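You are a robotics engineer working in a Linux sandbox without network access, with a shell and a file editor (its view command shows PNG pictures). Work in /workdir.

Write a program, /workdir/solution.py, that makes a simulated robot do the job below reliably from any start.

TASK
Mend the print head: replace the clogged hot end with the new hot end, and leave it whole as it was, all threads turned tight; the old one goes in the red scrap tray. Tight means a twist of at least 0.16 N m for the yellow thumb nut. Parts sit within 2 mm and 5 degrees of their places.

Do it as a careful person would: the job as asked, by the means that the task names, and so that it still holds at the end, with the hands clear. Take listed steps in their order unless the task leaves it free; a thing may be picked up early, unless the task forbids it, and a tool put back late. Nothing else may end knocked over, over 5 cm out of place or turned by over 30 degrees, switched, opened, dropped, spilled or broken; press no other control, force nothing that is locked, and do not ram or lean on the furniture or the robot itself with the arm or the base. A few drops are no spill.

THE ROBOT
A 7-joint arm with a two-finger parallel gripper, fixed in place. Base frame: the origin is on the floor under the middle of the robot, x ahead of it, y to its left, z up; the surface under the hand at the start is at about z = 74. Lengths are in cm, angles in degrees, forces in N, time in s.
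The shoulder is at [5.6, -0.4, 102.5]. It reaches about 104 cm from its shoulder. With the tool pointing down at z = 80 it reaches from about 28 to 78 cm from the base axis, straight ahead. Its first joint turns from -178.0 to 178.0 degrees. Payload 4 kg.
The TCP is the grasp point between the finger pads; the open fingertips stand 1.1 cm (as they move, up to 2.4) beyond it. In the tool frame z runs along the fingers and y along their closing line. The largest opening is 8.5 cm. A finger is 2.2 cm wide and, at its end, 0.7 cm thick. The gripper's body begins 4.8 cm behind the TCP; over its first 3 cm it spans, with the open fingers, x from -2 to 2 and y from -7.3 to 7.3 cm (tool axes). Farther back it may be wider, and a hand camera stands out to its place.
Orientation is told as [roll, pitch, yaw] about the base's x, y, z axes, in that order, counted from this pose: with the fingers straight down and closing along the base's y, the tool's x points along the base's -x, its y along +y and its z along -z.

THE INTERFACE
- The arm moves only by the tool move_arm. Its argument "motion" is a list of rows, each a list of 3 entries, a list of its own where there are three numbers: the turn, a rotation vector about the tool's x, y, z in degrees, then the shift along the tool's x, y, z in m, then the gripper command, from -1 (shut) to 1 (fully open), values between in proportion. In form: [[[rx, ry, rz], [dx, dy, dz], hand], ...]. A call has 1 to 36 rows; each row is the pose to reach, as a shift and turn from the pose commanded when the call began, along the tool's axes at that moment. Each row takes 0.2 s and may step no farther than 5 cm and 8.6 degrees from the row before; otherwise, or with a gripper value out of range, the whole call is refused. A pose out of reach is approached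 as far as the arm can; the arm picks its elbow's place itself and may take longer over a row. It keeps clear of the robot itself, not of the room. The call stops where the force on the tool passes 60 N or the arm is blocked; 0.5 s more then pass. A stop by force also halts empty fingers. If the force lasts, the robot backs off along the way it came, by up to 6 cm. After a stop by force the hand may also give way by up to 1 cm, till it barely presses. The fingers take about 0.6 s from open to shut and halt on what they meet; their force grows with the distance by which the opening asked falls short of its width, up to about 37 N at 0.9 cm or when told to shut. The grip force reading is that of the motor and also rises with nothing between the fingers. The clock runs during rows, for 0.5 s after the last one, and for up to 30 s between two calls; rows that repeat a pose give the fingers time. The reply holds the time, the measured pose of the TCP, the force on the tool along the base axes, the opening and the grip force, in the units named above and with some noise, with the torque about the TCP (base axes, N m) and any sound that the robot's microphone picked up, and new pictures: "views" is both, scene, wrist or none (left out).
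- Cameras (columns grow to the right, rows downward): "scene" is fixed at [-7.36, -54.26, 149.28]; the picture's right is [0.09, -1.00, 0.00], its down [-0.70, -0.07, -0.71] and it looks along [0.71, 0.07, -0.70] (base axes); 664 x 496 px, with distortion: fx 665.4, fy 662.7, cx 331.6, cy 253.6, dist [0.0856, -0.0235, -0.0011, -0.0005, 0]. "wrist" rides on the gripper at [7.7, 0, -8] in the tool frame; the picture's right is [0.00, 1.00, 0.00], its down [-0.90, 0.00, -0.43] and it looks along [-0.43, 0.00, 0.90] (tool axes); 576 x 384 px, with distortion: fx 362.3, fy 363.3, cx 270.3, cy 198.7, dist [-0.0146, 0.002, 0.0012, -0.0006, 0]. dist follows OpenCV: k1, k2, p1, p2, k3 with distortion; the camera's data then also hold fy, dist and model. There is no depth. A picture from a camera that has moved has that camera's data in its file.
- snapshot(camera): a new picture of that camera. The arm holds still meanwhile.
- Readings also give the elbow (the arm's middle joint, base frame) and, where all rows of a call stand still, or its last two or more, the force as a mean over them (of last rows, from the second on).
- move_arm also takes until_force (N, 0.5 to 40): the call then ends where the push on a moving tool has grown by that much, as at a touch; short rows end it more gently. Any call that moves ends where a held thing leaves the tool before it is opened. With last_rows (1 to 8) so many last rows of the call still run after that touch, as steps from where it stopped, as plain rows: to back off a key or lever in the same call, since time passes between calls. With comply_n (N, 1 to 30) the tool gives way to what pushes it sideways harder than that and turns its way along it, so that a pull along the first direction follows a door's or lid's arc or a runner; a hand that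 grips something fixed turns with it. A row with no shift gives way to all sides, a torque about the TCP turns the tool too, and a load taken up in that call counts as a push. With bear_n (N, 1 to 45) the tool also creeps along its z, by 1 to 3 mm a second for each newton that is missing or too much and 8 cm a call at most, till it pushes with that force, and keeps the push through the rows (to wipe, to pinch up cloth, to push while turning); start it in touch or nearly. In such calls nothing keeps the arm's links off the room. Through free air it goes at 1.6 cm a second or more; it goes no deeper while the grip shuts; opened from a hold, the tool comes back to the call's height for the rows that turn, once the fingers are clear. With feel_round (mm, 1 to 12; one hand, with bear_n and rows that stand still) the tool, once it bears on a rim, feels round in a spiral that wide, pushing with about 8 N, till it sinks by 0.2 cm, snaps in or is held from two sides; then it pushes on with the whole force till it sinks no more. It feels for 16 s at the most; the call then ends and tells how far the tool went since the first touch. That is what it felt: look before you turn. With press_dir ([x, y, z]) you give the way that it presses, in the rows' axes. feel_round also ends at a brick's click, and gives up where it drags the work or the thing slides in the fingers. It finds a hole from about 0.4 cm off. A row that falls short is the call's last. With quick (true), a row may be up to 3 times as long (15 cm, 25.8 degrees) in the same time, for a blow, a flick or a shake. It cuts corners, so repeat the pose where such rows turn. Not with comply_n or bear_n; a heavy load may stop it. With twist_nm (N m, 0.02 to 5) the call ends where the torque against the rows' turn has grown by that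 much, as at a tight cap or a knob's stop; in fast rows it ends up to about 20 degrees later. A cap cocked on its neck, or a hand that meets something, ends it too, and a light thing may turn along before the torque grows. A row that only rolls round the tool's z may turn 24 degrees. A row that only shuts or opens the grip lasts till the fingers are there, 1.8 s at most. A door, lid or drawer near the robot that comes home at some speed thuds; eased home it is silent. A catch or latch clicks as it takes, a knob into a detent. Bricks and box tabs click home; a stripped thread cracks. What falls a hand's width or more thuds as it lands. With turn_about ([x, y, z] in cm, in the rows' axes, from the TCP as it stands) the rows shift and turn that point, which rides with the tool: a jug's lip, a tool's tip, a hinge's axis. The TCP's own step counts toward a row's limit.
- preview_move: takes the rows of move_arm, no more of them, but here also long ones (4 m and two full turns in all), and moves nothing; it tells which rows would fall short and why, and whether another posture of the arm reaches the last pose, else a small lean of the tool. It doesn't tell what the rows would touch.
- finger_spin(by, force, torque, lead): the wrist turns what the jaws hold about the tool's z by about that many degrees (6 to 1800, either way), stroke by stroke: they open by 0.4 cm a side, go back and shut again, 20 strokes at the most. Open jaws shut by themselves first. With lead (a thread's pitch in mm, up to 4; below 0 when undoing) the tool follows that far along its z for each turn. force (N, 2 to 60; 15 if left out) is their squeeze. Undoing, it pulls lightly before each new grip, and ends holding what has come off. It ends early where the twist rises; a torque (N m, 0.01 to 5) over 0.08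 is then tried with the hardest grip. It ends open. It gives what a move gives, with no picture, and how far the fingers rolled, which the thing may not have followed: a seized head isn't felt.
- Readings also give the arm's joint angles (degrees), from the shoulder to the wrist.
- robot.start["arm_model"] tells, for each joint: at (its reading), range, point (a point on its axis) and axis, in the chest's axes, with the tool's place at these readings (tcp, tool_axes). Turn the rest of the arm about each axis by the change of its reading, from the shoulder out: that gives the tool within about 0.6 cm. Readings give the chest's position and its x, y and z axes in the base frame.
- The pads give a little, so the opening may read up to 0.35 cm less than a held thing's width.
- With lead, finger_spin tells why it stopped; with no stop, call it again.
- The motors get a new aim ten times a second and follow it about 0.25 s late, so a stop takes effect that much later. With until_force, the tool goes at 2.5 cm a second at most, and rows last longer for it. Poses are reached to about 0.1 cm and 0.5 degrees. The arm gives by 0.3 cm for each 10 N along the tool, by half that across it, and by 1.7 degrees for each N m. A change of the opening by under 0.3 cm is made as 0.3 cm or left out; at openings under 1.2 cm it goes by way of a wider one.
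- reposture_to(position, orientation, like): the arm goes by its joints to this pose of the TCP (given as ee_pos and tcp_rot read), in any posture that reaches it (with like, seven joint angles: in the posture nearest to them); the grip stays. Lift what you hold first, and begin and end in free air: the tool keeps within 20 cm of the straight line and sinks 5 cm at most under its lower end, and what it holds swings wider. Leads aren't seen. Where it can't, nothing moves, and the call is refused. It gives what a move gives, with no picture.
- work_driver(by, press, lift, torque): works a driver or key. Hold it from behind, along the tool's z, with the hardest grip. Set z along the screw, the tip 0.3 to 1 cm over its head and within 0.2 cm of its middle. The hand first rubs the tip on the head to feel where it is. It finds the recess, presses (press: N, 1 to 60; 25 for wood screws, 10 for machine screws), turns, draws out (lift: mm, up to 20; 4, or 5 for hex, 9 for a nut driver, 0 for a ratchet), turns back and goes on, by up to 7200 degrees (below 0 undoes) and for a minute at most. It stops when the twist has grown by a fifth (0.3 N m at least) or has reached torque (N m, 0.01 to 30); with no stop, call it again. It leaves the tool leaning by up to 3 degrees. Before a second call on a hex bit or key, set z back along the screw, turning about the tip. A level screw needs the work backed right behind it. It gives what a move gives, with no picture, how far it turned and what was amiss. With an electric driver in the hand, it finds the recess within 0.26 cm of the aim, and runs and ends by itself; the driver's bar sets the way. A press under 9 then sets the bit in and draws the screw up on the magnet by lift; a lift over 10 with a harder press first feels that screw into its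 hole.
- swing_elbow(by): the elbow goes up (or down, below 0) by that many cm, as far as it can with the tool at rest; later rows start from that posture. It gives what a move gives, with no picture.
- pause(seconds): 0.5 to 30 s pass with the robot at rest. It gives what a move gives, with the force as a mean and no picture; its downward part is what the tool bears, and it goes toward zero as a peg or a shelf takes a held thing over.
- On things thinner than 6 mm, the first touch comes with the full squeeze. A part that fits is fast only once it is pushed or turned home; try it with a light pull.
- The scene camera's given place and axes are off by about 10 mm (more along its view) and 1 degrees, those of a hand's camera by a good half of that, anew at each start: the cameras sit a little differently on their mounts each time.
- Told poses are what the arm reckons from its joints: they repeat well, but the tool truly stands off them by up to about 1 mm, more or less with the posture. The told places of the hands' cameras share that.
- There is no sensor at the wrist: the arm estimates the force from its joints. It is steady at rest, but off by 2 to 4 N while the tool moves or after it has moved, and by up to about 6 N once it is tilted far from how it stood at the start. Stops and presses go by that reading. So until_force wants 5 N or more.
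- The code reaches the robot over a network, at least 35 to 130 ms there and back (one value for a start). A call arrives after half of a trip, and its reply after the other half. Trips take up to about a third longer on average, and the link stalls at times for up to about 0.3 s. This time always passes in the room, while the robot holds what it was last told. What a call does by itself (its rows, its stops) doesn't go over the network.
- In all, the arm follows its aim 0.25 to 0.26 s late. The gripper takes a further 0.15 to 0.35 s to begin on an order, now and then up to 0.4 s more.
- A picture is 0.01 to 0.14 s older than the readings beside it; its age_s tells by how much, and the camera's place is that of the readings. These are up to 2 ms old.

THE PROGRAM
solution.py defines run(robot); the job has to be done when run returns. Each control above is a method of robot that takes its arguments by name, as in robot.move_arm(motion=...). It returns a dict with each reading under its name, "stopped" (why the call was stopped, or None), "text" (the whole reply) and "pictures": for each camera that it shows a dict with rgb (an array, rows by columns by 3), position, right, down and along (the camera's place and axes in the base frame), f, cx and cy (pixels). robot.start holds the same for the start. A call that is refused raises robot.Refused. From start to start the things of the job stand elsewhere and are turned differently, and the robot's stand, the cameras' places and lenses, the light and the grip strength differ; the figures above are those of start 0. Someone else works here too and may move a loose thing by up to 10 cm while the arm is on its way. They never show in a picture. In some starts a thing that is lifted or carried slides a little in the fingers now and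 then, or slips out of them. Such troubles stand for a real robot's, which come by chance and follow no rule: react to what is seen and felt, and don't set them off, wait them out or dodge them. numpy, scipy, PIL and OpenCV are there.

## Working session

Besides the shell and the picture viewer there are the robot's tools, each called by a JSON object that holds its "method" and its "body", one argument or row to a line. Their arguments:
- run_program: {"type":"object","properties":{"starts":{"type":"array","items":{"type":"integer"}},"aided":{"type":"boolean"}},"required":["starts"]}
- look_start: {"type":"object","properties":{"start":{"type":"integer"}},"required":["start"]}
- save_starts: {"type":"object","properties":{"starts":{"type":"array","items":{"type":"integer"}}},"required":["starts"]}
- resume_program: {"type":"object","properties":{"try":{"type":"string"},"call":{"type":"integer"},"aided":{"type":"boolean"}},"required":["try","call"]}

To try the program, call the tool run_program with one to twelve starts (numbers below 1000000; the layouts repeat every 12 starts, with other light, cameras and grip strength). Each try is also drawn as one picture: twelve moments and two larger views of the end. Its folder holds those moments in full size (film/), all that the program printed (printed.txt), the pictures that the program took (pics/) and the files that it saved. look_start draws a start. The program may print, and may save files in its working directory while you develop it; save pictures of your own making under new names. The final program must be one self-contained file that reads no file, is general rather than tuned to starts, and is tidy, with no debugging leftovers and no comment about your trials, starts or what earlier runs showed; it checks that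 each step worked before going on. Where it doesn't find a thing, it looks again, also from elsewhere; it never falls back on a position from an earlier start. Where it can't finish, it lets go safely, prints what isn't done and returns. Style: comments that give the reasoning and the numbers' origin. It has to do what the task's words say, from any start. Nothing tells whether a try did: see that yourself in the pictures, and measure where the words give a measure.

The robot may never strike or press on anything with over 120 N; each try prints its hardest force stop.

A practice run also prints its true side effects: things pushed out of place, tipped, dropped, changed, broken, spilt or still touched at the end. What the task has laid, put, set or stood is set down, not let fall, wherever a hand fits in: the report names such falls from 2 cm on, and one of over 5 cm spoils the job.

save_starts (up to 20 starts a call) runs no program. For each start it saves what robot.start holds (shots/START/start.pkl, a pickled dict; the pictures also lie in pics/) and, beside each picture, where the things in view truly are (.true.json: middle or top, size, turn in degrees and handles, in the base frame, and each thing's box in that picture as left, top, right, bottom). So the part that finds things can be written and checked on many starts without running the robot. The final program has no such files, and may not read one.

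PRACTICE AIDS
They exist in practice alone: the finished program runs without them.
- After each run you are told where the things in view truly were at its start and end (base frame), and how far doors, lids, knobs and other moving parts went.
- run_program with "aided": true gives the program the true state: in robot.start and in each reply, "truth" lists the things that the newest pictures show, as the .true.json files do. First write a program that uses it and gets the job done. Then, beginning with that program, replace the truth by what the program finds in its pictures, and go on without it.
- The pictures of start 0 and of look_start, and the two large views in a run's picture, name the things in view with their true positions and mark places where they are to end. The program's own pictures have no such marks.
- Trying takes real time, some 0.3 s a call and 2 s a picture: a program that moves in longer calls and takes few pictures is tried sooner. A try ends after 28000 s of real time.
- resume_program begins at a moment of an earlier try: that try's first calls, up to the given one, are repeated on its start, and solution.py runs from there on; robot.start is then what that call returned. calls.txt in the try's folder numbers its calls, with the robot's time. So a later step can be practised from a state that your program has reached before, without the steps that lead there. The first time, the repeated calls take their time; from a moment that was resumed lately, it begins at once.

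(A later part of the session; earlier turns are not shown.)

```bash
cd /workdir; cmp solution.py /tmp/clean_030.py && echo same; ls runs/030_start50 runs/030_start50/film; ls runs/030_start50/pics | wc -l
```

```text
same
runs/030_start50:
calls.txt
film
film.png
pics
printed.txt
solution.py

runs/030_start50/film:
00_0s.png
01_39s.png
02_91s.png
03_134s.png
04_215s.png
05_301s.png
06_464s.png
07_636s.png
08_784s.png
09_917s.png
10_1153s.png
11_1288s.png
224
```

View /workdir/runs/030_start50/film.png

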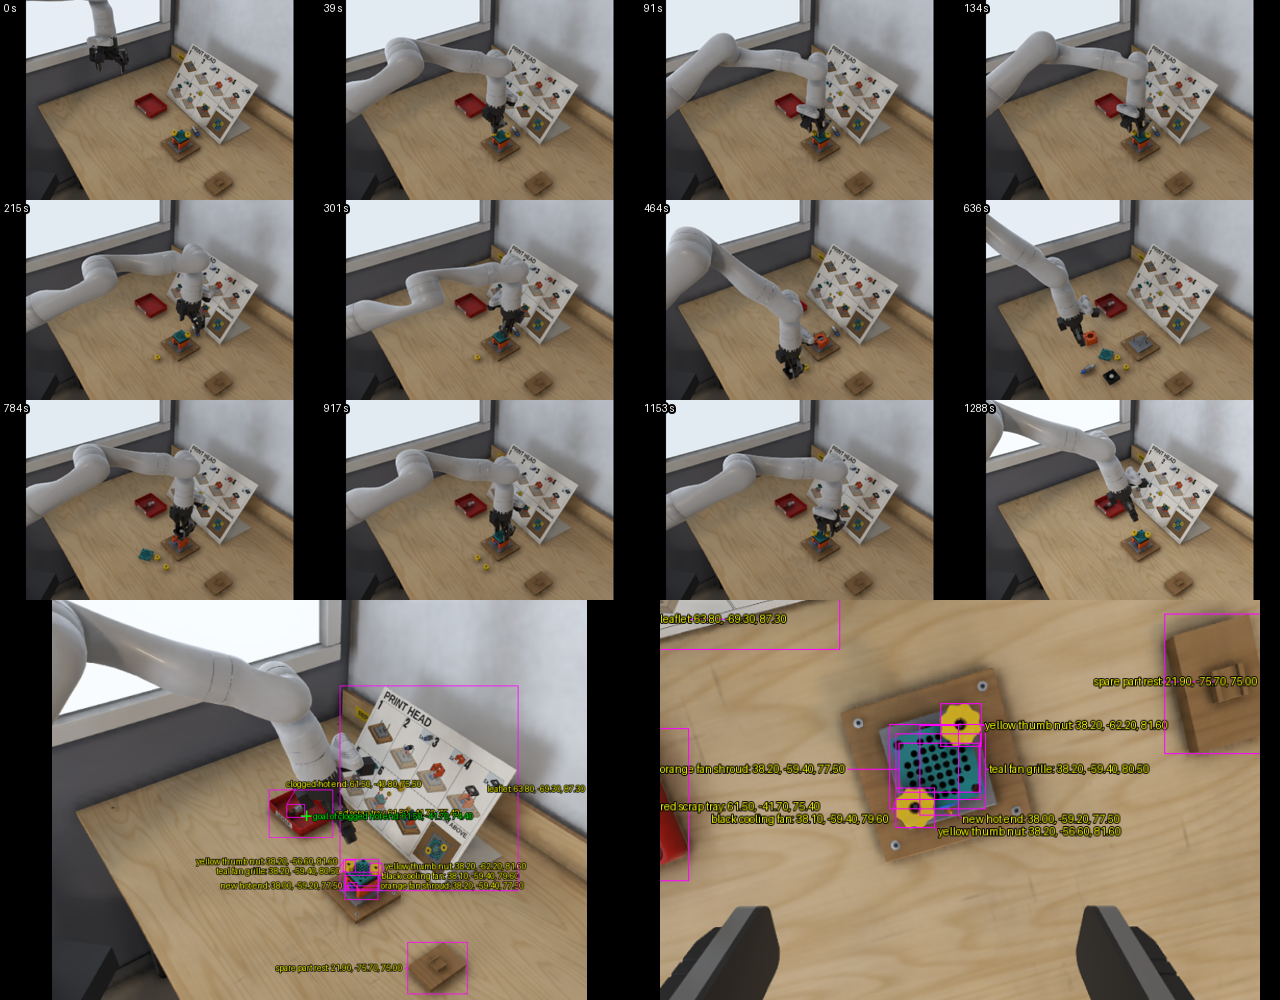

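```bash
cd /workdir; cat dev/p6_job.py
```

```text
# --------------------------------------------------------------------------------------
# The job.
# --------------------------------------------------------------------------------------

TRAVEL = 13.5  # the TCP's height over the bench at which anything held clears the nuts by 1 cm
ROOM = 1.3  # how much wider than a part the fingers open
# Where to look for a lost part, in the head's frame; each picture covers some 50 x 30 cm.
LOOKOUTS = ((0, -16), (-16, 0), (0, 16), (-24, 28), (2, 36), (-30, 0), (-24, -28), (2, -36))
# Turns of the hand about its closing line, counted from the part's face. With 50, -40, 140
# and -130 a part is taken with one of LEANS and laid down with the other, a quarter turn on.
PITCHES = (0, 15, -15, 30, -30, 50, -40, 90, -90, 140, -130, 180)
# Where a part is tried over its seat: twice as seen, then once and twice its play to each side.
NUDGES = [(0, 0)] * 2 + [(step * x, step * y) for step in (0.07, 0.13) for x, y in SIDES]
STROKE = 270.0  # a turn of the wrist that keeps its joint well off both limits
STROKE_LEAD = PITCH * STROKE / 360
THREAD_START = 0.5  # how high over the grille a nut rests on its stud before it is turned

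Grasp = namedtuple("Grasp", "hand width opening")


class Repair:
    def __init__(self, robot):
        self.robot = robot
        self.arm = Arm(robot)
        self.head = None
        self.cards = []  # the latest sightings of the instruction card
        self.tray = None
        self.scrapped = False  # whether the clogged hot end has been set down in the tray
        self.part = None  # the one that is being dealt with
        self.held = None  # its pose in the hand's frame, while it is in the fingers
        self.nuts = [Nut(f"{name} thumb nut", *stud) for name, stud in zip(("near", "far"), STUDS)]
        self.layers = [  # the marks are the fan's label and the shroud's triangle
            Layer("fan grille", "teal", grille_edges, foot=6.1, height=0.8, tips=0.17, mark=None),
            Layer("cooling fan", "black", fan_edges, foot=5.1, height=1.0, tips=0.2, mark=(0, 0, 1.0)),
            Layer("fan shroud", "orange", shroud_edges, foot=2.0, height=3.1, tips=1.5, mark=(-1.88, 0, 3.1))]
        self.old = HotEnd("clogged hot end", "rust", old_hot_end_edges, patch=-2.8)
        self.new = HotEnd("new hot end", "blue", hot_end_edges, patch=-2.4)
        self.new.mounted = False
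        self.parts = self.nuts + self.layers + [self.old, self.new]

    @property
    def bench(self):
        return self.head[2, 3]

    # ---- getting one's bearings ----

    def lookout(self, point, height=27.0):
        """A hand pose from which the camera looks nearly straight down on a point of the bench.

        A lean of 20 degrees undoes most of the camera's slant and keeps the hand back from the card.
        Near the robot the arm has no room for that, so there the hand looks back from beyond the point.
        """
        arm = self.arm
        lean = np.interp(level_distance(point, arm.shoulder), [35, 52], [0, 20])
        back = 5 - (height + 10) * np.tan(np.radians(20 - lean))  # the camera is 10 cm over the TCP
        pose = frame(*point[:2], point[2] + height, arm.bearing(point) + 180) @ frame(x=back)
        return arm.within_reach(arm.leaned(pose, lean))

    def find_head(self):
        """Takes a hint from the scene camera and makes sure of it from above."""
        arm = self.arm
        arm.grip(FULL_OPENING)
        high = max(arm.pose[2, 3], USUAL_BENCH + 32)  # the card's top is 27 cm over the bench
        hints = glimpse_heads(View(self.robot.start["pictures"]["scene"], arm.gains["scene"]))[:1]
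        sweep = [carry(frame(*arm.shoulder, turn), [58, 0, 0]) for turn in (0, -35, -70, 35)]
        for attempt in range(8):
            if not hints:
                if not sweep:
                    break
                hints = [sweep.pop(0)]
            point = np.r_[hints.pop(0)[:2], USUAL_BENCH]
            arm.unwind(self.lookout(point, high - USUAL_BENCH))
            view = arm.look()
            head = spot_head(view, arm.bearing(point))
            if head is not None:
                self.head = upright(head)
                return
            if attempt % 2 == 0:  # the arm has moved, so the scene camera may now see more
                hints = (glimpse_heads(arm.look_from_afar()) + glimpse_heads(view))[:1]
        raise Trouble("the print head wasn't found")

    def calibrate(self):
        """Finds the camera's true place on the hand, and with it the head's, to about 0.02 cm.

        Turns about the head fix the camera's offset from the tool's axis; shifts fix its twist.
        The first station keeps well off, since the head is known to only 1 cm or so by then.
        """
        arm = self.arm
        stations = [(-7, 0, 22, 180), (-1, 5, 16, 180), (-1, -5, 16, 180), (0, 0, 12.5, 180),
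                    (0, 0, 12.5, 80), (0, 0, 12.5, 280)]
        told_mount, sightings = arm.mount, []
        for x, y, z, yaw in stations:
            arm.glide(arm.within_reach(self.head @ frame(x, y, z, yaw)))
            view = arm.look()
            seen = spot_head(view, yaw_of(self.head))
            if seen is None:
                continue
            seen, _ = fit_pose([view], whole_head_edges, seen, [1, 1, 1, 5, 5, 5], reaches=(2, 2))
            sightings.append((view.hand, inv(seen) @ view.pose))
            arm.mount, self.head, gap = solve_mount(sightings, told_mount, self.head)
        if len(sightings) < 5 or gap > 0.12:
            raise Trouble("the hand's camera couldn't be calibrated on the head")

    def feel_height(self):
        """Touches a nut's top with shut fingers: pictures can't tell the camera's height on the hand."""
        arm = self.arm
        top = self.head @ frame(*STUDS[0], GRILLE_TOP + NUT_HEIGHT + tip_drop(0), 180)
        arm.glide(frame(z=2.5) @ top)
        arm.grip(0)
        level = self.lower_until_touch(frame(z=-2.5) @ top)
        if level is None:
            raise Trouble("the head isn't at the height at which it was seen")
        error = frame(z=level - top[2, 3])
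        self.head = error @ self.head
        arm.mount = error @ arm.mount
        arm.rise(level + 2)

    def lower_until_touch(self, limit, stride=0.2):
        """Lowers the hand until something bears it; returns the TCP's height there, or None.

        The force reading is off by up to 6 N and can trip on the arm's own friction, so a touch
        only counts where the hand then fails to follow another 0.25 cm (about 5 N).
        """
        arm = self.arm
        for _ in range(8):
            arrived = arm.move(limit, stride, until_force=8)
            before = arm.pose[2, 3]
            if arrived and before - limit[2, 3] < 0.15:
                return None
            arm.move(frame(z=before - 0.25 - arm.aim[2, 3]) @ arm.aim, 0.13)
            if arm.pose[2, 3] - arm.aim[2, 3] > 0.13:
                level = arm.pose[2, 3]
                arm.move(frame(z=level - arm.aim[2, 3]) @ arm.aim)
                return level
        return None

    def get_bearings(self):
        self.find_head()
        self.calibrate()
        self.feel_height()
        for part in self.parts:
            part.pose = self.head @ part.seat

    # ---- moving and handling ----

    def check_grip(self):
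        if self.held is not None and not self.arm.holds():
            raise Slipped

    @contextmanager
    def may_slip(self, part):
        """Breaks off what is being done if the part slips, and keeps the place to seek it at."""
        self.part = part
        try:
            yield
        except Slipped:
            note('SLIPPED', part.name, carry(inv(self.head), self.arm.pose[:3, 3]))
            if self.held is not None:
                part.pose = self.arm.pose @ self.held
            self.held, part.mounted = None, False

    def travel(self, goal):
        arrived = self.arm.travel(goal, self.bench + TRAVEL, 4.0 if self.held is None else 2.5)
        self.check_grip()
        return arrived

    def straighten(self):
        """Brings the arm back into the posture of the calibration, well away from the card."""
        clear = self.head @ frame(-14, 0, TRAVEL + 4, 180)
        self.travel(clear)
        self.arm.unwind(clear)

    def go(self, goal):
        """Travels to goal over the top of everything but the card, and backs off if it is stopped.

        A change of posture swings the hand, so with a part in it that is left until it is needed.
        """
        if self.held is None and self.arm.twisted():
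            self.straighten()
        start = self.arm.aim.copy()
        if self.travel(goal):
            return
        if self.arm.twisted():
            self.straighten()
            if self.travel(goal):
                return
        self.travel(start)
        raise Trouble("the arm is stopped on its way")

    def survey(self, point, height=27.0):
        place = np.clip(carry(inv(self.head), np.r_[point[:2], self.bench])[:2], *np.multiply(WORK_AREA, 0.92))
        with suppress(Trouble):  # a picture from short of that place may do as well
            self.go(self.lookout(carry(self.head, [*place, 0]), height))
        if self.held is None:
            self.arm.grip(FULL_OPENING)  # out of the picture
        view = self.arm.look()
        card = spot_card(view, self.head)
        if card is not None:
            self.cards = self.cards[-5:] + [card]
        return view

    def ground(self, views, spared=()):
        blocks = FIXTURE + [carry(part.seat, part.hull) for part in self.parts if part.mounted]
        return Ground(self.head, blocks, self.cards, self.tray, views, spared)

    def free_spot(self, part, held):
        """A pose on bare bench in front of the head in which a part so held can be laid down.

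        Face up, it is turned as on the head if the wrist allows. Otherwise its face looks
        across the arm, for the hand can lean either way there to take it again.
        """
        tip, lean = laying(held)
        turns = [90, -90] if tip else sorted(
            (180, 90, -90), key=lambda turn: abs(yaw_of(frame(yaw=turn) @ pitched(lean) @ held)))
        body = carry(pitched(lean) @ held, part.hull)
        offset = frame(*-np.r_[(body.min(0) + body.max(0))[:2] / 2, body[:, 2].min()])
        half = np.ptp(body, axis=0) / 2 + [14 if tip or abs(lean) > 20 else 3.2, 3.2, 0]  # the hand's room
        room = np.array([(x, y, 0) for x in np.linspace(-1, 1, 25) for y in np.linspace(-1, 1, 25)]) * half
        places = sorted(itertools.product(range(-12, -31, -1), range(-30, 31, 2)),
                        key=lambda place: level_distance(place, (-10, 0)))
        views = []
        for side in (0, 16, -16):
            views.append(self.survey(carry(self.head, [-20, side, 0])))
            ground = self.ground(views)
            for turn, place in itertools.product(turns, places):
                point = carry(self.head, [*place, 0])
                site = frame(*point, turn + (self.arm.bearing(point) if tip else yaw_of(self.head)))
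                hand = site @ offset @ pitched(lean)
                # A scratch may darken a sample or two.
                if self.arm.can_take(hand) and np.count_nonzero(ground.heights(carry(site, room))) < 3:
                    note('spot', part.name, place, tip, lean, yaw_of(inv(self.head) @ hand @ held))
                    return hand @ held
        raise Trouble(f"there is no room to lay the {part.name} down")

    def close_round(self, part, grasp):
        """Lowers the open fingers round the part and closes them; False where that didn't work.

        The plastic layers get about 22 N (0.45 cm under their width), the rest the hardest grip.
        """
        arm, (hand, width, opening) = self.arm, grasp
        over = self.over(part, grasp)
        arm.settle(over)
        level = self.lower_until_touch(hand, 0.4)
        note('down', level, six_of(inv(hand) @ arm.pose))
        if level is None:
            arm.settle(hand)
        if level is None or level - hand[2, 3] < 0.25:
            if abs(arm.grip(width - 0.45 if isinstance(part, Layer) else 0) - width) < 0.4:
                self.held = part.squared(inv(arm.pose) @ part.pose)
                return True
            note('width', arm.width, width)
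            arm.grip(opening)
        arm.move(over, 1.0)
        return False

    @staticmethod
    def over(part, grasp):
        """Where the fingertips stand clear over the part and over anything flat beside it."""
        top = carry(part.pose, part.hull)[:, 2].max()
        return kept_above(lifted(grasp.hand, 2.3), grasp.width, top + 0.5)

    def let_go(self):
        self.held = None
        self.arm.grip(min(self.arm.width + ROOM, FULL_OPENING))

    def set_down(self, part, spot, early=0.7):
        """Lowers the part until it is borne, and lets go; False if that comes too early (cm).

        The thinnest thing that may lie in the way is the 0.8 cm grille.
        """
        arm = self.arm
        hand = arm.within_reach(spot @ inv(self.held), self.held[:3, 3])
        hand = kept_above(hand, arm.width, part.bottom(spot))
        self.go(frame(z=3.5) @ hand)
        level = self.lower_until_touch(frame(z=-1.0) @ hand, 0.3)
        self.check_grip()
        note('set down', part.name, None if level is None else level - hand[2, 3])
        if level is not None and level - hand[2, 3] > early:
            return False
        self.let_go()
        part.pose = spot
        arm.move(lifted(arm.aim, 4), 2.0)
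        return True

    def put_aside(self, part):
        for early in (0.7, 1.4, 2.0):  # on a spot that has just been seen bare, it only hangs askew
            if self.set_down(part, part.spot, early):
                return
            part.spot = self.free_spot(part, self.held)
        raise Trouble(f"the {part.name} can't be laid down")

    def on_head(self, part):
        """Looks how far the part sits off its place on the head; None if it isn't there.

        A hot end has too few edges for its size to tell its height, so it is seen from two sides.
        """
        seat = self.head @ part.seat
        yaws = range(-21, 24, 3) if isinstance(part, Nut) else [0]
        guesses = [seat @ frame(z=z, yaw=yaw) for z in (0, 0.15, 0.3, 0.45, 0.6) for yaw in yaws]
        for sides in ((120, 240), (260, 100)) if isinstance(part, HotEnd) else ((180,), (120,)):
            views = []
            for side in sides:
                self.go(self.head @ frame(*part.seat[:2, 3], TRAVEL, side))
                views.append(self.arm.look())
            guess, _ = search_pose(views[0], part.model, guesses, 0.04, 0.04)
            guess[:2, 3] = seat[:2, 3]
            pose, share = fit_pose(views, part.model, guess, part.seat_doubt)
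            note('on head', part.name, share, six_of(inv(seat) @ pose))
            if share > 0.62:
                part.pose = pose
                return six_of(inv(seat) @ pose)
        return None

    # ---- picking loose parts up ----
< truncated lines 316-365 >
... + room) for room in (ROOM, 0.7))

    def choose_grasp(self, part, views, failed):
        """The grasp with the least cost, counted in times that the part has to be taken anew.

        A lean, a wound-up wrist, a hold off the middle and a narrow opening each cost a share
        of that; grazing a neighbour or repeating a grasp that has failed costs several times as much.
        """
        ground = self.ground(views, [carry(part.pose, part.hull)])
        points = {}
        rated = []
        for grasp in self.grasps(part):
            hand, width, opening = grasp
            overlap = ground.overlap(carry(hand, points.setdefault(opening, hand_points(opening))))
            if overlap.max() > 2.0:  # it would strike before it has begun to feel its way
                continue
            held = part.squared(inv(hand) @ part.pose)
            cost = 0 if part.sits_well(held) else 1 + abs(laying(held)[0]) / 90
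            cost += lean_of(hand) / 60 + abs(self.arm.roll_of(hand)) / 400 + np.linalg.norm(held[:2, 3]) / 8
            cost += (width + ROOM - opening) / 2 + (width > part.width) + max(overlap.sum() - 3, 0) / 3
            for other in failed:  # the fingers had better come down somewhere else
                gaps = cdist(fingertips(hand, opening), fingertips(other.hand, other.opening))
                cost += 4 * max(1 - gaps.min(1).mean() / 1.5, 0)
            rated.append((cost, grasp))
        if not rated:
            raise Trouble(f"the hand has no room to take the {part.name}")
        note('grasp', part.name, *[(round(c, 2), np.round(six_of(part.hold @ part.squared(inv(g.hand) @ part.pose)), 1), g.opening, round(lean_of(g.hand)), round(self.arm.roll_of(g.hand))) for c, g in sorted(rated, key=lambda r: r[0])[:1]], len(rated))
        return min(rated, key=lambda item: item[0])[1]

    def pick(self, part, grasp, flat):
        """Takes the part from where it was found; False where the fingers didn't get round it."""
        arm = self.arm
        arm.grip(grasp.opening)
        self.go(lifted(self.over(part, grasp), 2.2))
        if flat:
            seen, share = fit_pose([arm.look()], part.model, part.pose, [0.2, 0.2, 0, 0, 0, 2], WIDE)
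            note('last look', share, six_of(inv(part.pose) @ seen))
            if share < 0.5:  # it has been moved meanwhile
                return False
            grasp, part.pose = grasp._replace(hand=seen @ inv(part.pose) @ grasp.hand), seen
        if not self.close_round(part, grasp):
            return False
        arm.move(lifted(arm.aim, 3), 1.0)
        return True

    def fetch(self, part, keep=True):
        """Gets a loose part into the fingers as it has to sit, or (not keep) only flat on the bench.

        One that can't be taken so is laid on a free spot first, the nearer to face up each time.
        """
        failed = []
        for _ in range(10):
            views, flat = self.locate(part)
            if flat and not keep:
                return
            grasp = self.choose_grasp(part, views, failed)
            held = part.squared(inv(grasp.hand) @ part.pose)
            direct = flat and part.sits_well(held) and lean_of(grasp.hand) < 2
            spot = None if direct else self.free_spot(part, held)
            if not self.pick(part, grasp, flat):
                failed.append(grasp)
                continue
            part.spot = part.pose if direct else spot
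            if direct:
                return
            self.put_aside(part)
        raise Trouble(f"the {part.name} can't be taken up properly")

    # ---- taking the head apart ----

    def nut_grasp(self, nut, roll):
        """The hand's pose on a nut on its stud, over two lobes a side, with the wrist near roll."""
        pose = nut.pose @ nut.hold
        return pose @ frame(yaw=45 * round((roll - self.arm.roll_of(pose)) / 45))

    def comes_along(self):
        """Pulls with about 6 N and tells whether the held part follows.

        The joints' friction may swallow most of so short a step, so if it stirs, a second one decides.
        """
        arm = self.arm
        start, before = arm.aim.copy(), arm.pose[2, 3]
        for pull, least in ((0.28, 0.05), (0.55, 0.3)):
            arm.move(frame(z=pull) @ start)
            note('pull', arm.pose[2, 3] - before, arm.reply["wrist_force"], pull)
            if arm.pose[2, 3] - before < least:
                arm.move(start)
                return False
        return True

    def take_stroke(self, nut, grasp, turn):
        """Lets the nut go, takes it again at grasp and turns it by one stroke (1 undoes, -1 tightens)."""
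        arm = self.arm
        self.let_go()
        arm.roll(-turn * STROKE)
        arm.glide(grasp)
        arm.grip(nut.width - 0.45)
        self.held = inv(nut.hold)
        self.check_grip()
        arm.roll(turn * STROKE, turn * STROKE_LEAD)

    def unscrew(self, nut):
        """Turns the held nut until a pull brings it along; its thread is some nine strokes long."""
        grasp = self.arm.aim.copy()
        self.arm.roll(STROKE, STROKE_LEAD)
        for stroke in range(1, 15):
            if self.comes_along():
                return
            self.take_stroke(nut, frame(z=stroke * STROKE_LEAD) @ grasp, 1)
        raise Trouble(f"the {nut.name} doesn't come off")

    def lift_off(self, part):
        """Takes hold of a part on the head and draws it clear; False if the fingers didn't get it."""
        arm = self.arm
        if self.on_head(part) is None and not part.mounted:
            return False
        seat = self.head @ part.seat
        height = part.pose[2, 3] - seat[2, 3]
        yaw = yaw_of(inv(seat) @ part.pose) if isinstance(part, Nut) else 0
        part.pose = seat @ frame(z=height if height > 0.15 else 0, yaw=yaw)  # the studs fix the rest
        hand = self.nut_grasp(part, -STROKE / 2) if isinstance(part, Nut) else part.pose @ part.hold
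        grasp = Grasp(hand, part.width, part.width + ROOM)
        arm.grip(grasp.opening)
        self.go(self.over(part, grasp))
        if not self.close_round(part, grasp):
            return False
        if isinstance(part, Nut):
            self.unscrew(part)
        part.mounted = False
        arm.move(frame(z=1.5) @ arm.aim, 0.4)
        arm.move(frame(z=max(self.bench + STUD_TOP - 0.5 - seat[2, 3], 0)) @ arm.aim, 0.8)
        self.check_grip()
        return True

    def take_off(self, part):
        """Gets a part off the head and flat onto the bench."""
        for _ in range(4):
            with self.may_slip(part):
                part.spot = self.free_spot(part, inv(part.hold))
                if self.lift_off(part):
                    self.put_aside(part)
                elif not part.mounted:  # it has slipped and lies somewhere
                    self.fetch(part, keep=False)
                if not part.mounted:
                    return
        raise Trouble(f"the {part.name} can't be taken off")

    def find_tray(self):
        """Finds the tray anew and returns the picture of it."""
        for x, y in ((2, 24), (-8, 32), (2, -24)) + LOOKOUTS:
            view = self.survey(carry(self.head, [x, y, 0]))
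            tray = spot_tray(view, self.bench)
            if tray is not None:
                self.tray = tray @ frame(yaw=180 * round(yaw_of(inv(tray) @ self.head) / 180))
                return view
        raise Trouble("the scrap tray wasn't found")

    def scrap_old(self):
        """Lays the clogged hot end in the tray, and ends once it is seen there.

        One that has slipped and fallen in may be propped on the rim, so it is laid anew if it can be.
        """
        part = self.old
        for _ in range(7):
            with self.may_slip(part):
                view = self.find_tray()
                if self.held is None and not part.mounted and steel_in_tray(view, self.tray):
                    if self.scrapped:
                        return
                    self.scrapped = True
                    with suppress(Trouble):
                        self.fetch(part)
                elif self.held is None and not self.lift_off(part) and not part.mounted:
                    self.fetch(part)
                if self.held is not None:
                    self.scrapped = False
                    self.scrapped = self.set_down(part, self.tray @ frame(-0.5, 0, TRAY_FLOOR + FIN_RADIUS))
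        raise Trouble("the clogged hot end can't be got into the tray")

    # ---- putting the head together ----

    def measure_hold(self, part):
        """Sees how the part sits in the fingers, and tells whether it can be put in so."""
        view = self.arm.look()
        self.check_grip()
        pose, share = fit_pose([view], part.model, view.hand @ self.held, part.hold_doubt, WIDE)
        note('hold', part.name, share, six_of(inv(view.hand @ self.held) @ pose), six_of(part.hold @ inv(view.hand) @ pose))
        if share > 0.5:
            self.held = part.squared(inv(view.hand) @ pose)
        return share > 0.5 and part.sits_well(self.held)

    def lower_in(self, part, seat, mouth):
        """Lowers the held part to a seat that it enters mouth cm higher up; False if it won't go.

        Groove and holes leave 0.06 cm of play, so after a miss it tries that far to each side.
        A touch tells the height to about 0.05 cm, and a miss stops 0.2 cm early or more.
        """
        arm = self.arm
        self.go(frame(z=mouth + 0.9) @ seat @ inv(self.held))
        for x, y in NUDGES:
            if not self.measure_hold(part):
                return False
            hand = seat @ frame(x, y) @ inv(self.held)
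            arm.settle(frame(z=mouth + 0.35) @ hand, 0.03)
            level = self.lower_until_touch(frame(z=-0.6) @ hand)
            self.check_grip()
            note('in', part.name, None if level is None else level - hand[2, 3], six_of(inv(hand) @ arm.pose), arm.reply["wrist_force"])
            early = -np.inf if level is None else level - hand[2, 3]
            if abs(early) < 0.13:
                return True
            arm.move(frame(z=mouth + 0.9) @ hand, 1.0)
            if early < 0:  # it has slid up between the fingers
                break
        return False

    def start_thread(self, nut, top):
        """Sets the held nut on its stud and gives it one stroke; True if a pull shows it has caught."""
        arm = self.arm
        for _ in range(3):
            if not self.lower_in(nut, top, 0.25):
                return False
            arm.move(frame(z=-0.12) @ arm.aim)  # about 3 N
            arm.roll_about(self.held, -STROKE, -STROKE_LEAD)
            arm.move(frame(z=0.12) @ arm.aim)
            if not self.comes_along():
                return True
            arm.move(frame(z=1.5) @ arm.aim, 0.5)
            arm.roll(STROKE)
        return False

    def screw_on(self, nut):
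        """Screws the held nut onto its stud; tells whether it came tight."""
        arm = self.arm
        seat = self.head @ nut.seat
        top = seat @ frame(z=THREAD_START, yaw=STROKE / 2 - arm.roll_of(seat @ nut.hold))
        if not self.start_thread(nut, top):
            return False
        for stroke in range(1, 7):  # it meets the grille in the eighth, which is left to finger_spin
            self.take_stroke(nut, frame(z=-stroke * STROKE_LEAD) @ top @ nut.hold, -1)
        self.let_go()
        nut.pose = seat @ frame(yaw=yaw_of(inv(seat) @ top))
        arm.roll(STROKE / 2)
        for torque in (0.3, 0.3, 0.24, 0.2):  # well over the 0.16 N m asked; less if the fingers slip first
            arm.glide(self.nut_grasp(nut, 0))
            if arm.spin_tight(torque):
                return True
        return False

    def put_in(self, part):
        """Gets a loose part onto the head, and ends once it is seen in its place."""
        for _ in range(6):
            loose = isinstance(part, Nut)
            with self.may_slip(part):
                self.fetch(part)
                mouth = 1.2 if isinstance(part, HotEnd) else STUD_TOP - part.seat[2, 3]
                if isinstance(part, Nut):
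                    loose = not self.screw_on(part)
                elif self.lower_in(part, self.head @ part.seat, mouth):
                    self.let_go()
                if self.held is not None:
                    self.put_aside(part)
                    continue
            error = self.on_head(part)
            if error is None:
                continue
            part.mounted = True
            # The task allows 0.2 cm and 5 degrees; the rest is left for the error of seeing.
            turned = np.linalg.norm(error[3:]) > 3 and not isinstance(part, Nut)
            if not loose and not turned and np.linalg.norm(error[:3]) < 0.15:
                return
            self.take_off(part)
        raise Trouble(f"the {part.name} won't go into its place")

    def check_all(self):
        """A last look at the tray and at the whole head, which leaves the hand clear above it."""
        self.scrap_old()
        for height in (22.0, 27.0):
            seen = spot_head(self.survey(self.head[:3, 3], height), yaw_of(self.head))
            note('whole', None if seen is None else six_of(inv(self.head) @ seen))
            if seen is not None:
                return
        raise Trouble("the head doesn't look as it did")

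    def steps(self):
        off, on = self.nuts + self.layers, [self.new] + self.layers[::-1] + self.nuts
        return ([("find the print head", self.get_bearings)]
                + [(f"take off the {part.name}", partial(self.take_off, part)) for part in off]
                + [("lay the clogged hot end in the scrap tray", self.scrap_old)]
                + [(f"put on the {part.name}", partial(self.put_in, part)) for part in on]
                + [("check the result", self.check_all)])

    def give_up(self):
        """Lays down what is held (a nut on its thread is only let go) and draws the hand clear."""
        arm = self.arm
        with suppress(Slipped, self.robot.Refused):
            if self.held is not None and self.comes_along():
                try:
                    self.part.spot = self.free_spot(self.part, self.held)
                    self.put_aside(self.part)
                except Trouble:  # whatever lies under it is better than a fall
                    self.lower_until_touch(frame(z=self.bench - arm.aim[2, 3]) @ arm.aim, 0.4)
        with suppress(Slipped, self.robot.Refused):
            self.let_go()
            arm.rise(USUAL_BENCH + 25)


def run(robot):
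    job = Repair(robot)
    steps = job.steps()
    for done, (_, step) in enumerate(steps):
        try:
            step()
        except Exception as trouble:  # whatever went wrong, nothing may be left hanging in the hand
            job.give_up()
            print(f"Stopped: {trouble!r}. Not done: {'; '.join(name for name, _ in steps[done:])}.")
            return
    print("The new hot end is in, the head is whole with both nuts tight, and the old one lies in the tray.")
```

```bash
cd /workdir; grep -n -i "grille\|symmetr\|alike" dev/p[1-5]_*.py | head -60; head -c 1500 runs/030_start50/calls.txt; ls runs/030_start50/pics | head -120 | tr '\n' ' '
```

```text
dev/p1_geom.py:5:2. Unscrew both thumb nuts, lift off grille, fan and shroud, and lay each on bare bench.
dev/p1_geom.py:7:4. Put shroud, fan and grille back as they were, and turn both nuts tight.
dev/p2_vision.py:274:            return np.concatenate(pulls + [1.5 * candidate])  # neighbouring samples err alike
dev/p3_models.py:10:GRILLE_TOP = 6.9
dev/p3_models.py:46:GRILLE_HOLES = np.vstack([circle(0.6 * i, 0.6 * j, 0.8, 0.22, 8, DARK)
dev/p3_models.py:60:def grille_edges(eye):
dev/p3_models.py:61:    return np.vstack([GRILLE_HOLES, silhouette(rectangle(2.5, 2.5, 0.8, 16, TEAL, 0.5), 0, eye)])
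dev/p3_models.py:92:                     placed(grille_edges, frame(z=6.1))(eye)])
dev/p3_models.py:216:        super().__init__(name, "yellow", frame(x, y, GRILLE_TOP))
dev/p5_find.py:17:    level = USUAL_BENCH + GRILLE_TOP
dev/p5_find.py:31:    level = USUAL_BENCH + GRILLE_TOP + 1.0
dev/p5_find.py:34:    grilles = [patch.middle for patch in view.patches("teal", level, 5.0)]
dev/p5_find.py:38:        if not 3.5 < span < 9 or not any(np.linalg.norm(m - middle) < span / 3 for m in grilles):
dev/p5_find.py:42:        guesses = [frame(*(eye + (middle - eye) * scale * k - [0, 0, GRILLE_TOP + 1.0]), yaw + turn)
dev/p5_find.py:55:    largest disagreement left, in cm at the grille.
dev/p5_find.py:57:    top = frame(z=GRILLE_TOP)
dev/p5_find.py:205:        # Without a mark both faces are alike, and the upper one is as good as the other.
1 7.3 s reposture_to
2 8.1 s move_arm
3 10.0 s move_arm
4 10.8 s move_arm
5 12.3 s move_arm
6 13.1 s move_arm
7 14.6 s move_arm
8 15.4 s move_arm
9 16.7 s move_arm
10 17.5 s move_arm
11 21.0 s move_arm
12 21.8 s move_arm
13 26.6 s move_arm
14 28.4 s move_arm
15 29.2 s move_arm
16 32.6 s move_arm
17 34.2 s move_arm
18 39.3 s move_arm
19 40.3 s move_arm
20 41.1 s move_arm
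21 41.9 s move_arm
22 43.5 s move_arm
23 45.7 s move_arm
24 47.3 s move_arm
25 48.1 s move_arm
26 50.2 s move_arm
27 51.0 s move_arm
28 52.5 s move_arm
29 57.0 s move_arm
30 57.8 s move_arm
31 58.6 s move_arm
32 59.4 s move_arm
33 60.2 s move_arm
34 62.0 s move_arm
35 62.8 s move_arm
36 64.0 s move_arm
37 68.9 s move_arm
38 69.7 s move_arm
39 70.5 s move_arm
40 71.8 s move_arm
41 76.5 s move_arm
42 77.3 s move_arm
43 78.7 s move_arm
44 83.4 s move_arm
45 84.2 s move_arm
46 85.0 s move_arm
47 86.2 s move_arm
48 90.9 s move_arm
49 91.7 s move_arm
50 93.1 s move_arm
51 97.9 s move_arm
52 98.7 s move_arm
53 99.6 s move_arm
54 100.8 s move_arm
55 105.5 s move_arm
56 106.3 s move_arm
57 107.5 s move_arm
58 112.2 s move_arm
59 113.0 s move_arm
60 113.9 s move_arm
61 115.1 s move_arm
62 119.8 s move_arm
63 120.5 s move_arm
64 121.8 s move_arm
65 126.5 s move_arm
66 127.3 s move_arm
67 128.2 s move_arm
68 129.2 s move_arm
69 133.9 s move_arm
70 134.7 s move_arm
71 136.1 s move_arm
72 141.0 s move_arm
73 141.8 s move_arm
74 142.7 s move_arm
75 143.8 s move_arm
76 148.5 s move_arm
77 149.3 s move_arm
78 150.5 s move_arm
000_scene.json 000_scene.png 000_wrist.json 000_wrist.png 003_wrist.json 003_wrist.png 005_wrist.json 005_wrist.png 007_wrist.json 007_wrist.png 010_wrist.json 010_wrist.png 012_wrist.json 012_wrist.png 015_wrist.json 015_wrist.png 019_wrist.json 019_wrist.png 032_wrist.json 032_wrist.png 034_wrist.json 034_wrist.png 139_wrist.json 139_wrist.png 142_wrist.json 142_wrist.png 243_wrist.json 243_wrist.png 245_wrist.json 245_wrist.png 267_wrist.json 267_wrist.png 270_wrist.json 270_wrist.png 272_wrist.json 272_wrist.png 275_wrist.json 275_wrist.png 277_wrist.json 277_wrist.png 279_wrist.json 279_wrist.png 281_wrist.json 281_wrist.png 283_wrist.json 283_wrist.png 286_wrist.json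 286_wrist.png 289_wrist.json 289_wrist.png 321_wrist.json 321_wrist.png 323_wrist.json 323_wrist.png 339_wrist.json 339_wrist.png 341_wrist.json 341_wrist.png 343_wrist.json 343_wrist.png 346_wrist.json 346_wrist.png 349_wrist.json 349_wrist.png 351_wrist.json 351_wrist.png 353_wrist.json 353_wrist.png 355_wrist.json 355_wrist.png 358_wrist.json 358_wrist.png 360_wrist.json 360_wrist.png 362_wrist.json 362_wrist.png 389_wrist.json 389_wrist.png 391_wrist.json 391_wrist.png 393_wrist.json 393_wrist.png 395_wrist.json 395_wrist.png 397_wrist.json 397_wrist.png 399_wrist.json 399_wrist.png 402_wrist.json 402_wrist.png 406_wrist.json 406_wrist.png 425_wrist.json 425_wrist.png 427_wrist.json 427_wrist.png 429_wrist.json 429_wrist.png 431_wrist.json 431_wrist.png 433_wrist.json 433_wrist.png 438_wrist.json 438_wrist.png 453_wrist.json 453_wrist.png 470_wrist.json 470_wrist.png 472_wrist.json 472_wrist.png 476_wrist.json 476_wrist.png 478_wrist.json 478_wrist.png 480_wrist.json 480_wrist.png 482_wrist.json 482_wrist.png 484_wrist.json 484_wrist.png 
```

```bash
cd /workdir; sed -n 314,368p dev/p6_job.py; sed -n 130,300p dev/p3_models.py
```

```text
    # ---- picking loose parts up ----

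    def without_twin(self, view, part):
        """The picture with the other nut masked out if a nut is sought, for the two may touch."""
        twins = [nut for nut in self.nuts if isinstance(part, Nut) and nut is not part]
        return view.without([carry(nut.pose, 1.12 * nut.hull) for nut in twins])

    def seek(self, part, point):
        """A picture of the place round point, and the patches that may be the part, nearest first."""
        view = self.survey(point)
        patches = glimpse_part(self.without_twin(view, part), part, self.head)
        return view, sorted(patches, key=lambda patch: level_distance(patch.middle, point))

    def examine(self, part, point):
        """Looks closely at what was glimpsed at point: the pictures, its pose and if it lies flat."""
        view, patches = self.seek(part, point)
        if not patches:
            return [view], None, False
        aside = frame(*patches[0].middle, self.arm.bearing(patches[0].middle))
        height = 21.0 if level_distance(patches[0].middle, self.head[:2, 3]) < PLATE_HALF else 14.0
        views = [view] + [self.survey(carry(aside, [x, y, 0]), height) for x, y in ((-3, 0), (1, -6), (1, 6))]
        return views, *spot_part([self.without_twin(v, part) for v in views], part, patches[0], self.bench)

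    def locate(self, part):
        """Finds a loose part anew; returns the pictures of it and whether it lies flat and face up."""
        last = part.pose[:3, 3]
        for _ in range(2):
            tried = []
            for place in [last] + [carry(self.head, [x, y, 0]) for x, y in LOOKOUTS]:
                for patch in self.seek(part, place)[1][:6]:
                    if any(level_distance(patch.middle, point) < 2 for point in tried):
                        continue
                    tried.append(patch.middle)
                    views, pose, flat = self.examine(part, patch.middle)
                    if pose is not None:
                        note('located', part.name, flat, six_of(inv(self.head) @ pose), lean_of(pose))
                        part.pose = pose
                        return views, flat
        raise Trouble(f"the {part.name} wasn't found")

    def grasps(self, part):
        """All ways in which the hand can take the part as it lies."""
        spare = part.tips - part.hull[:, 2].min()  # by this much the fingertips stop short of its far side
        for (grip, width), pitch in itertools.product(part.grips(), PITCHES):
            centred = grip @ frame(yaw=180) @ pitched(pitch)
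            depth = min(-part.bottom(inv(centred)) - spare, HALF_PAD)
            hand = part.pose @ centred @ frame(z=tip_drop(width) - depth)
            if lean_of(hand) < LEANS[1]:
                hand = kept_above(hand, width, max(part.bottom(part.pose), self.bench) + spare)
                if self.arm.can_take(hand):
                    yield from (Grasp(hand, width, width + room) for room in (ROOM, 0.7))

    def choose_grasp(self, part, views, failed):
        """The grasp with the least cost, counted in times that the part has to be taken anew.
    clear = np.ones(len(rim), bool)
    for x0, x1, radius in HOT_END:  # drop the samples whose line of sight runs through a cylinder
        root = np.sqrt(np.maximum(b * b - a * ((points[:, 1:] ** 2).sum(1) - radius ** 2), 0))
        ends = (np.array([[x0], [x1]]) - points[:, 0]) / (sight[:, 0] + 1e-9)
        enter, leave = np.maximum((-b - root) / a, ends.min(0)), np.minimum((-b + root) / a, ends.max(0))
        clear &= (enter >= leave) | (leave <= 0)
    return rim[clear]


def old_hot_end_edges(eye):
    """Burnt plastic hides the front of its black sock, but the first fin stands out against the back."""
    rim = hot_end_edges(eye, DARK)
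    rim = rim[rim[:, 0] > HOT_END[0][0]]
    fin = ring(-1.35, FIN_RADIUS, np.arctan2(eye[2], eye[1]) + np.linspace(-0.6, 0.6, 13), (1, -1), BRIGHT)
    return np.vstack([rim, fin]) if eye[0] > -1.3 else rim


def prism(outline, *levels):
    return np.array([(x, y, z) for x, y in outline for z in levels])


class Part:
    """A loose part: how it looks, how it is held, and where it belongs and is.

    Rows of six numbers count along and about its own axes.
    """

    model = None  # gives its edges as they show to an eye in its own frame
    hull = None  # the corners of a convex body round it
    patch = None  # the middle of what has its colour
    areas = None  # the least and most of that (cm2) that a picture from above may show
    mark = None  # a point of its face that stands out from what lies 1.2 cm to each side
    period = 360  # the turn after which its outline is the same
    width = None  # between the fingers
    tips = None  # the fingertips' height in its frame as it is put in
    seat_doubt = [0.2, 0.2, 0.2, 2, 2, 3]  # how freely it sits on the head
    hold_doubt = [0.2, 0.1, 0.1, 1, 3, 1.5]  # and in the fingers, whose pads fix its y, roll and yaw
    hold_limit = [0.25, 0.2, 0.25, 3, 4, 5]  # farther off than this, the fingers would be in the way

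    def __init__(self, name, colour, seat):
        self.name, self.colour = name, colour
        self.seat = seat  # its pose in the head's frame
        self.hold = frame(z=self.tips + tip_drop(self.width), yaw=180)  # the hand's in its own
        self.middle = np.array([0, 0, (self.hull[:, 2].min() + self.hull[:, 2].max()) / 2])
        self.mounted = True
        self.pose = None  # where it was last seen or put
        self.spot = None  # a free place for it on the bench

    def bottom(self, pose):
        return carry(pose, self.hull)[:, 2].min()

    def grips(self):
        """Frames in its own along whose y the fingers can close on it, each with its width."""
        return [(frame(*self.middle, turn), self.width) for turn in range(0, 360, self.period)]

    def squared(self, held):
        """Its pose in the hand's frame, without turns that make no difference."""
        return held

    def sits_well(self, held):
        return (abs(six_of(self.hold @ held)) < self.hold_limit).all()


class Layer(Part):
    """One of the 5 x 5 cm parts that are stacked on the studs."""

    period, width = 90, 5.0

    def __init__(self, name, colour, model, foot, height, tips, mark):
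        self.model, self.tips, self.mark, self.areas = model, tips, mark, (1 + 2 * height, 75.0)
        outline = [(a * x, b * y) for a, b in CORNERS for x, y in ((2.5, 2.33), (2.33, 2.5))]
        self.hull, self.patch = prism(outline, 0, height), np.array([0, 0, height / 2])
        super().__init__(name, colour, frame(z=foot))


class Nut(Part):
    model, period, tips = staticmethod(nut_edges), 45, 0.25
    patch, areas = np.array([0, 0, 0.9]), (1.5, 14.0)
    hull = np.vstack([prism(1.18 * BEARINGS, 0.43, 1.47), prism(0.7 * BEARINGS, 0)])
    width = 2.29  # over two lobes a side
    seat_doubt = [0.03, 0.03, 0.3, 0, 0, 5]
    # Too little of it shows between the fingers to tell a slide along z from one along x.
    # So every slide is read as one along x, and a nut that has slid is taken anew.
    hold_doubt, hold_limit = [0.2, 0.1, 0.02, 0, 0.3, 1.5], [0.12, 0.2, 0.25, 3, 4, 10]

    def __init__(self, name, x, y):
        super().__init__(name, "yellow", frame(x, y, GRILLE_TOP))

    def squared(self, held):
        """Any lobe is as good as another."""
        return min((held @ frame(yaw=turn) for turn in range(0, 360, 45)), key=lambda pose: pose[1, 1])


class HotEnd(Part):
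    areas = (0.6, 6.0)
    hull = np.array([(x, *(radius * way)) for *ends, radius in HOT_END + ((-3.6, -3.1, 0.2),)
                     for x in ends for way in BEARINGS])  # the last piece is the nozzle
    width, tips = 2 * FIN_RADIUS, -0.65
    seat_doubt = [0.2, 0.2, 0.2, 0, 2, 3]

    def __init__(self, name, colour, model, patch):
        self.model, self.patch = model, np.array([patch, 0, 0])
        super().__init__(name, colour, frame(z=3.5))

    def grips(self):
        """Across the fins, from any side; or end to end, where there is no room beside it."""
        across = [(frame(shift) @ rolled(roll) @ frame(yaw=turn), self.width)
                  for shift in np.arange(-3, 4) * 0.6 for roll in range(-24, 25, 12) for turn in (0, 180)]
        return across + [(frame(-0.3, yaw=turn), np.ptp(self.hull[:, 0])) for turn in (-90, 90)]

    def squared(self, held):
        """It is round, so its roll is counted from the fingers."""
        return held @ rolled(-np.degrees(np.arctan2(held[2, 1], held[2, 2])))
```

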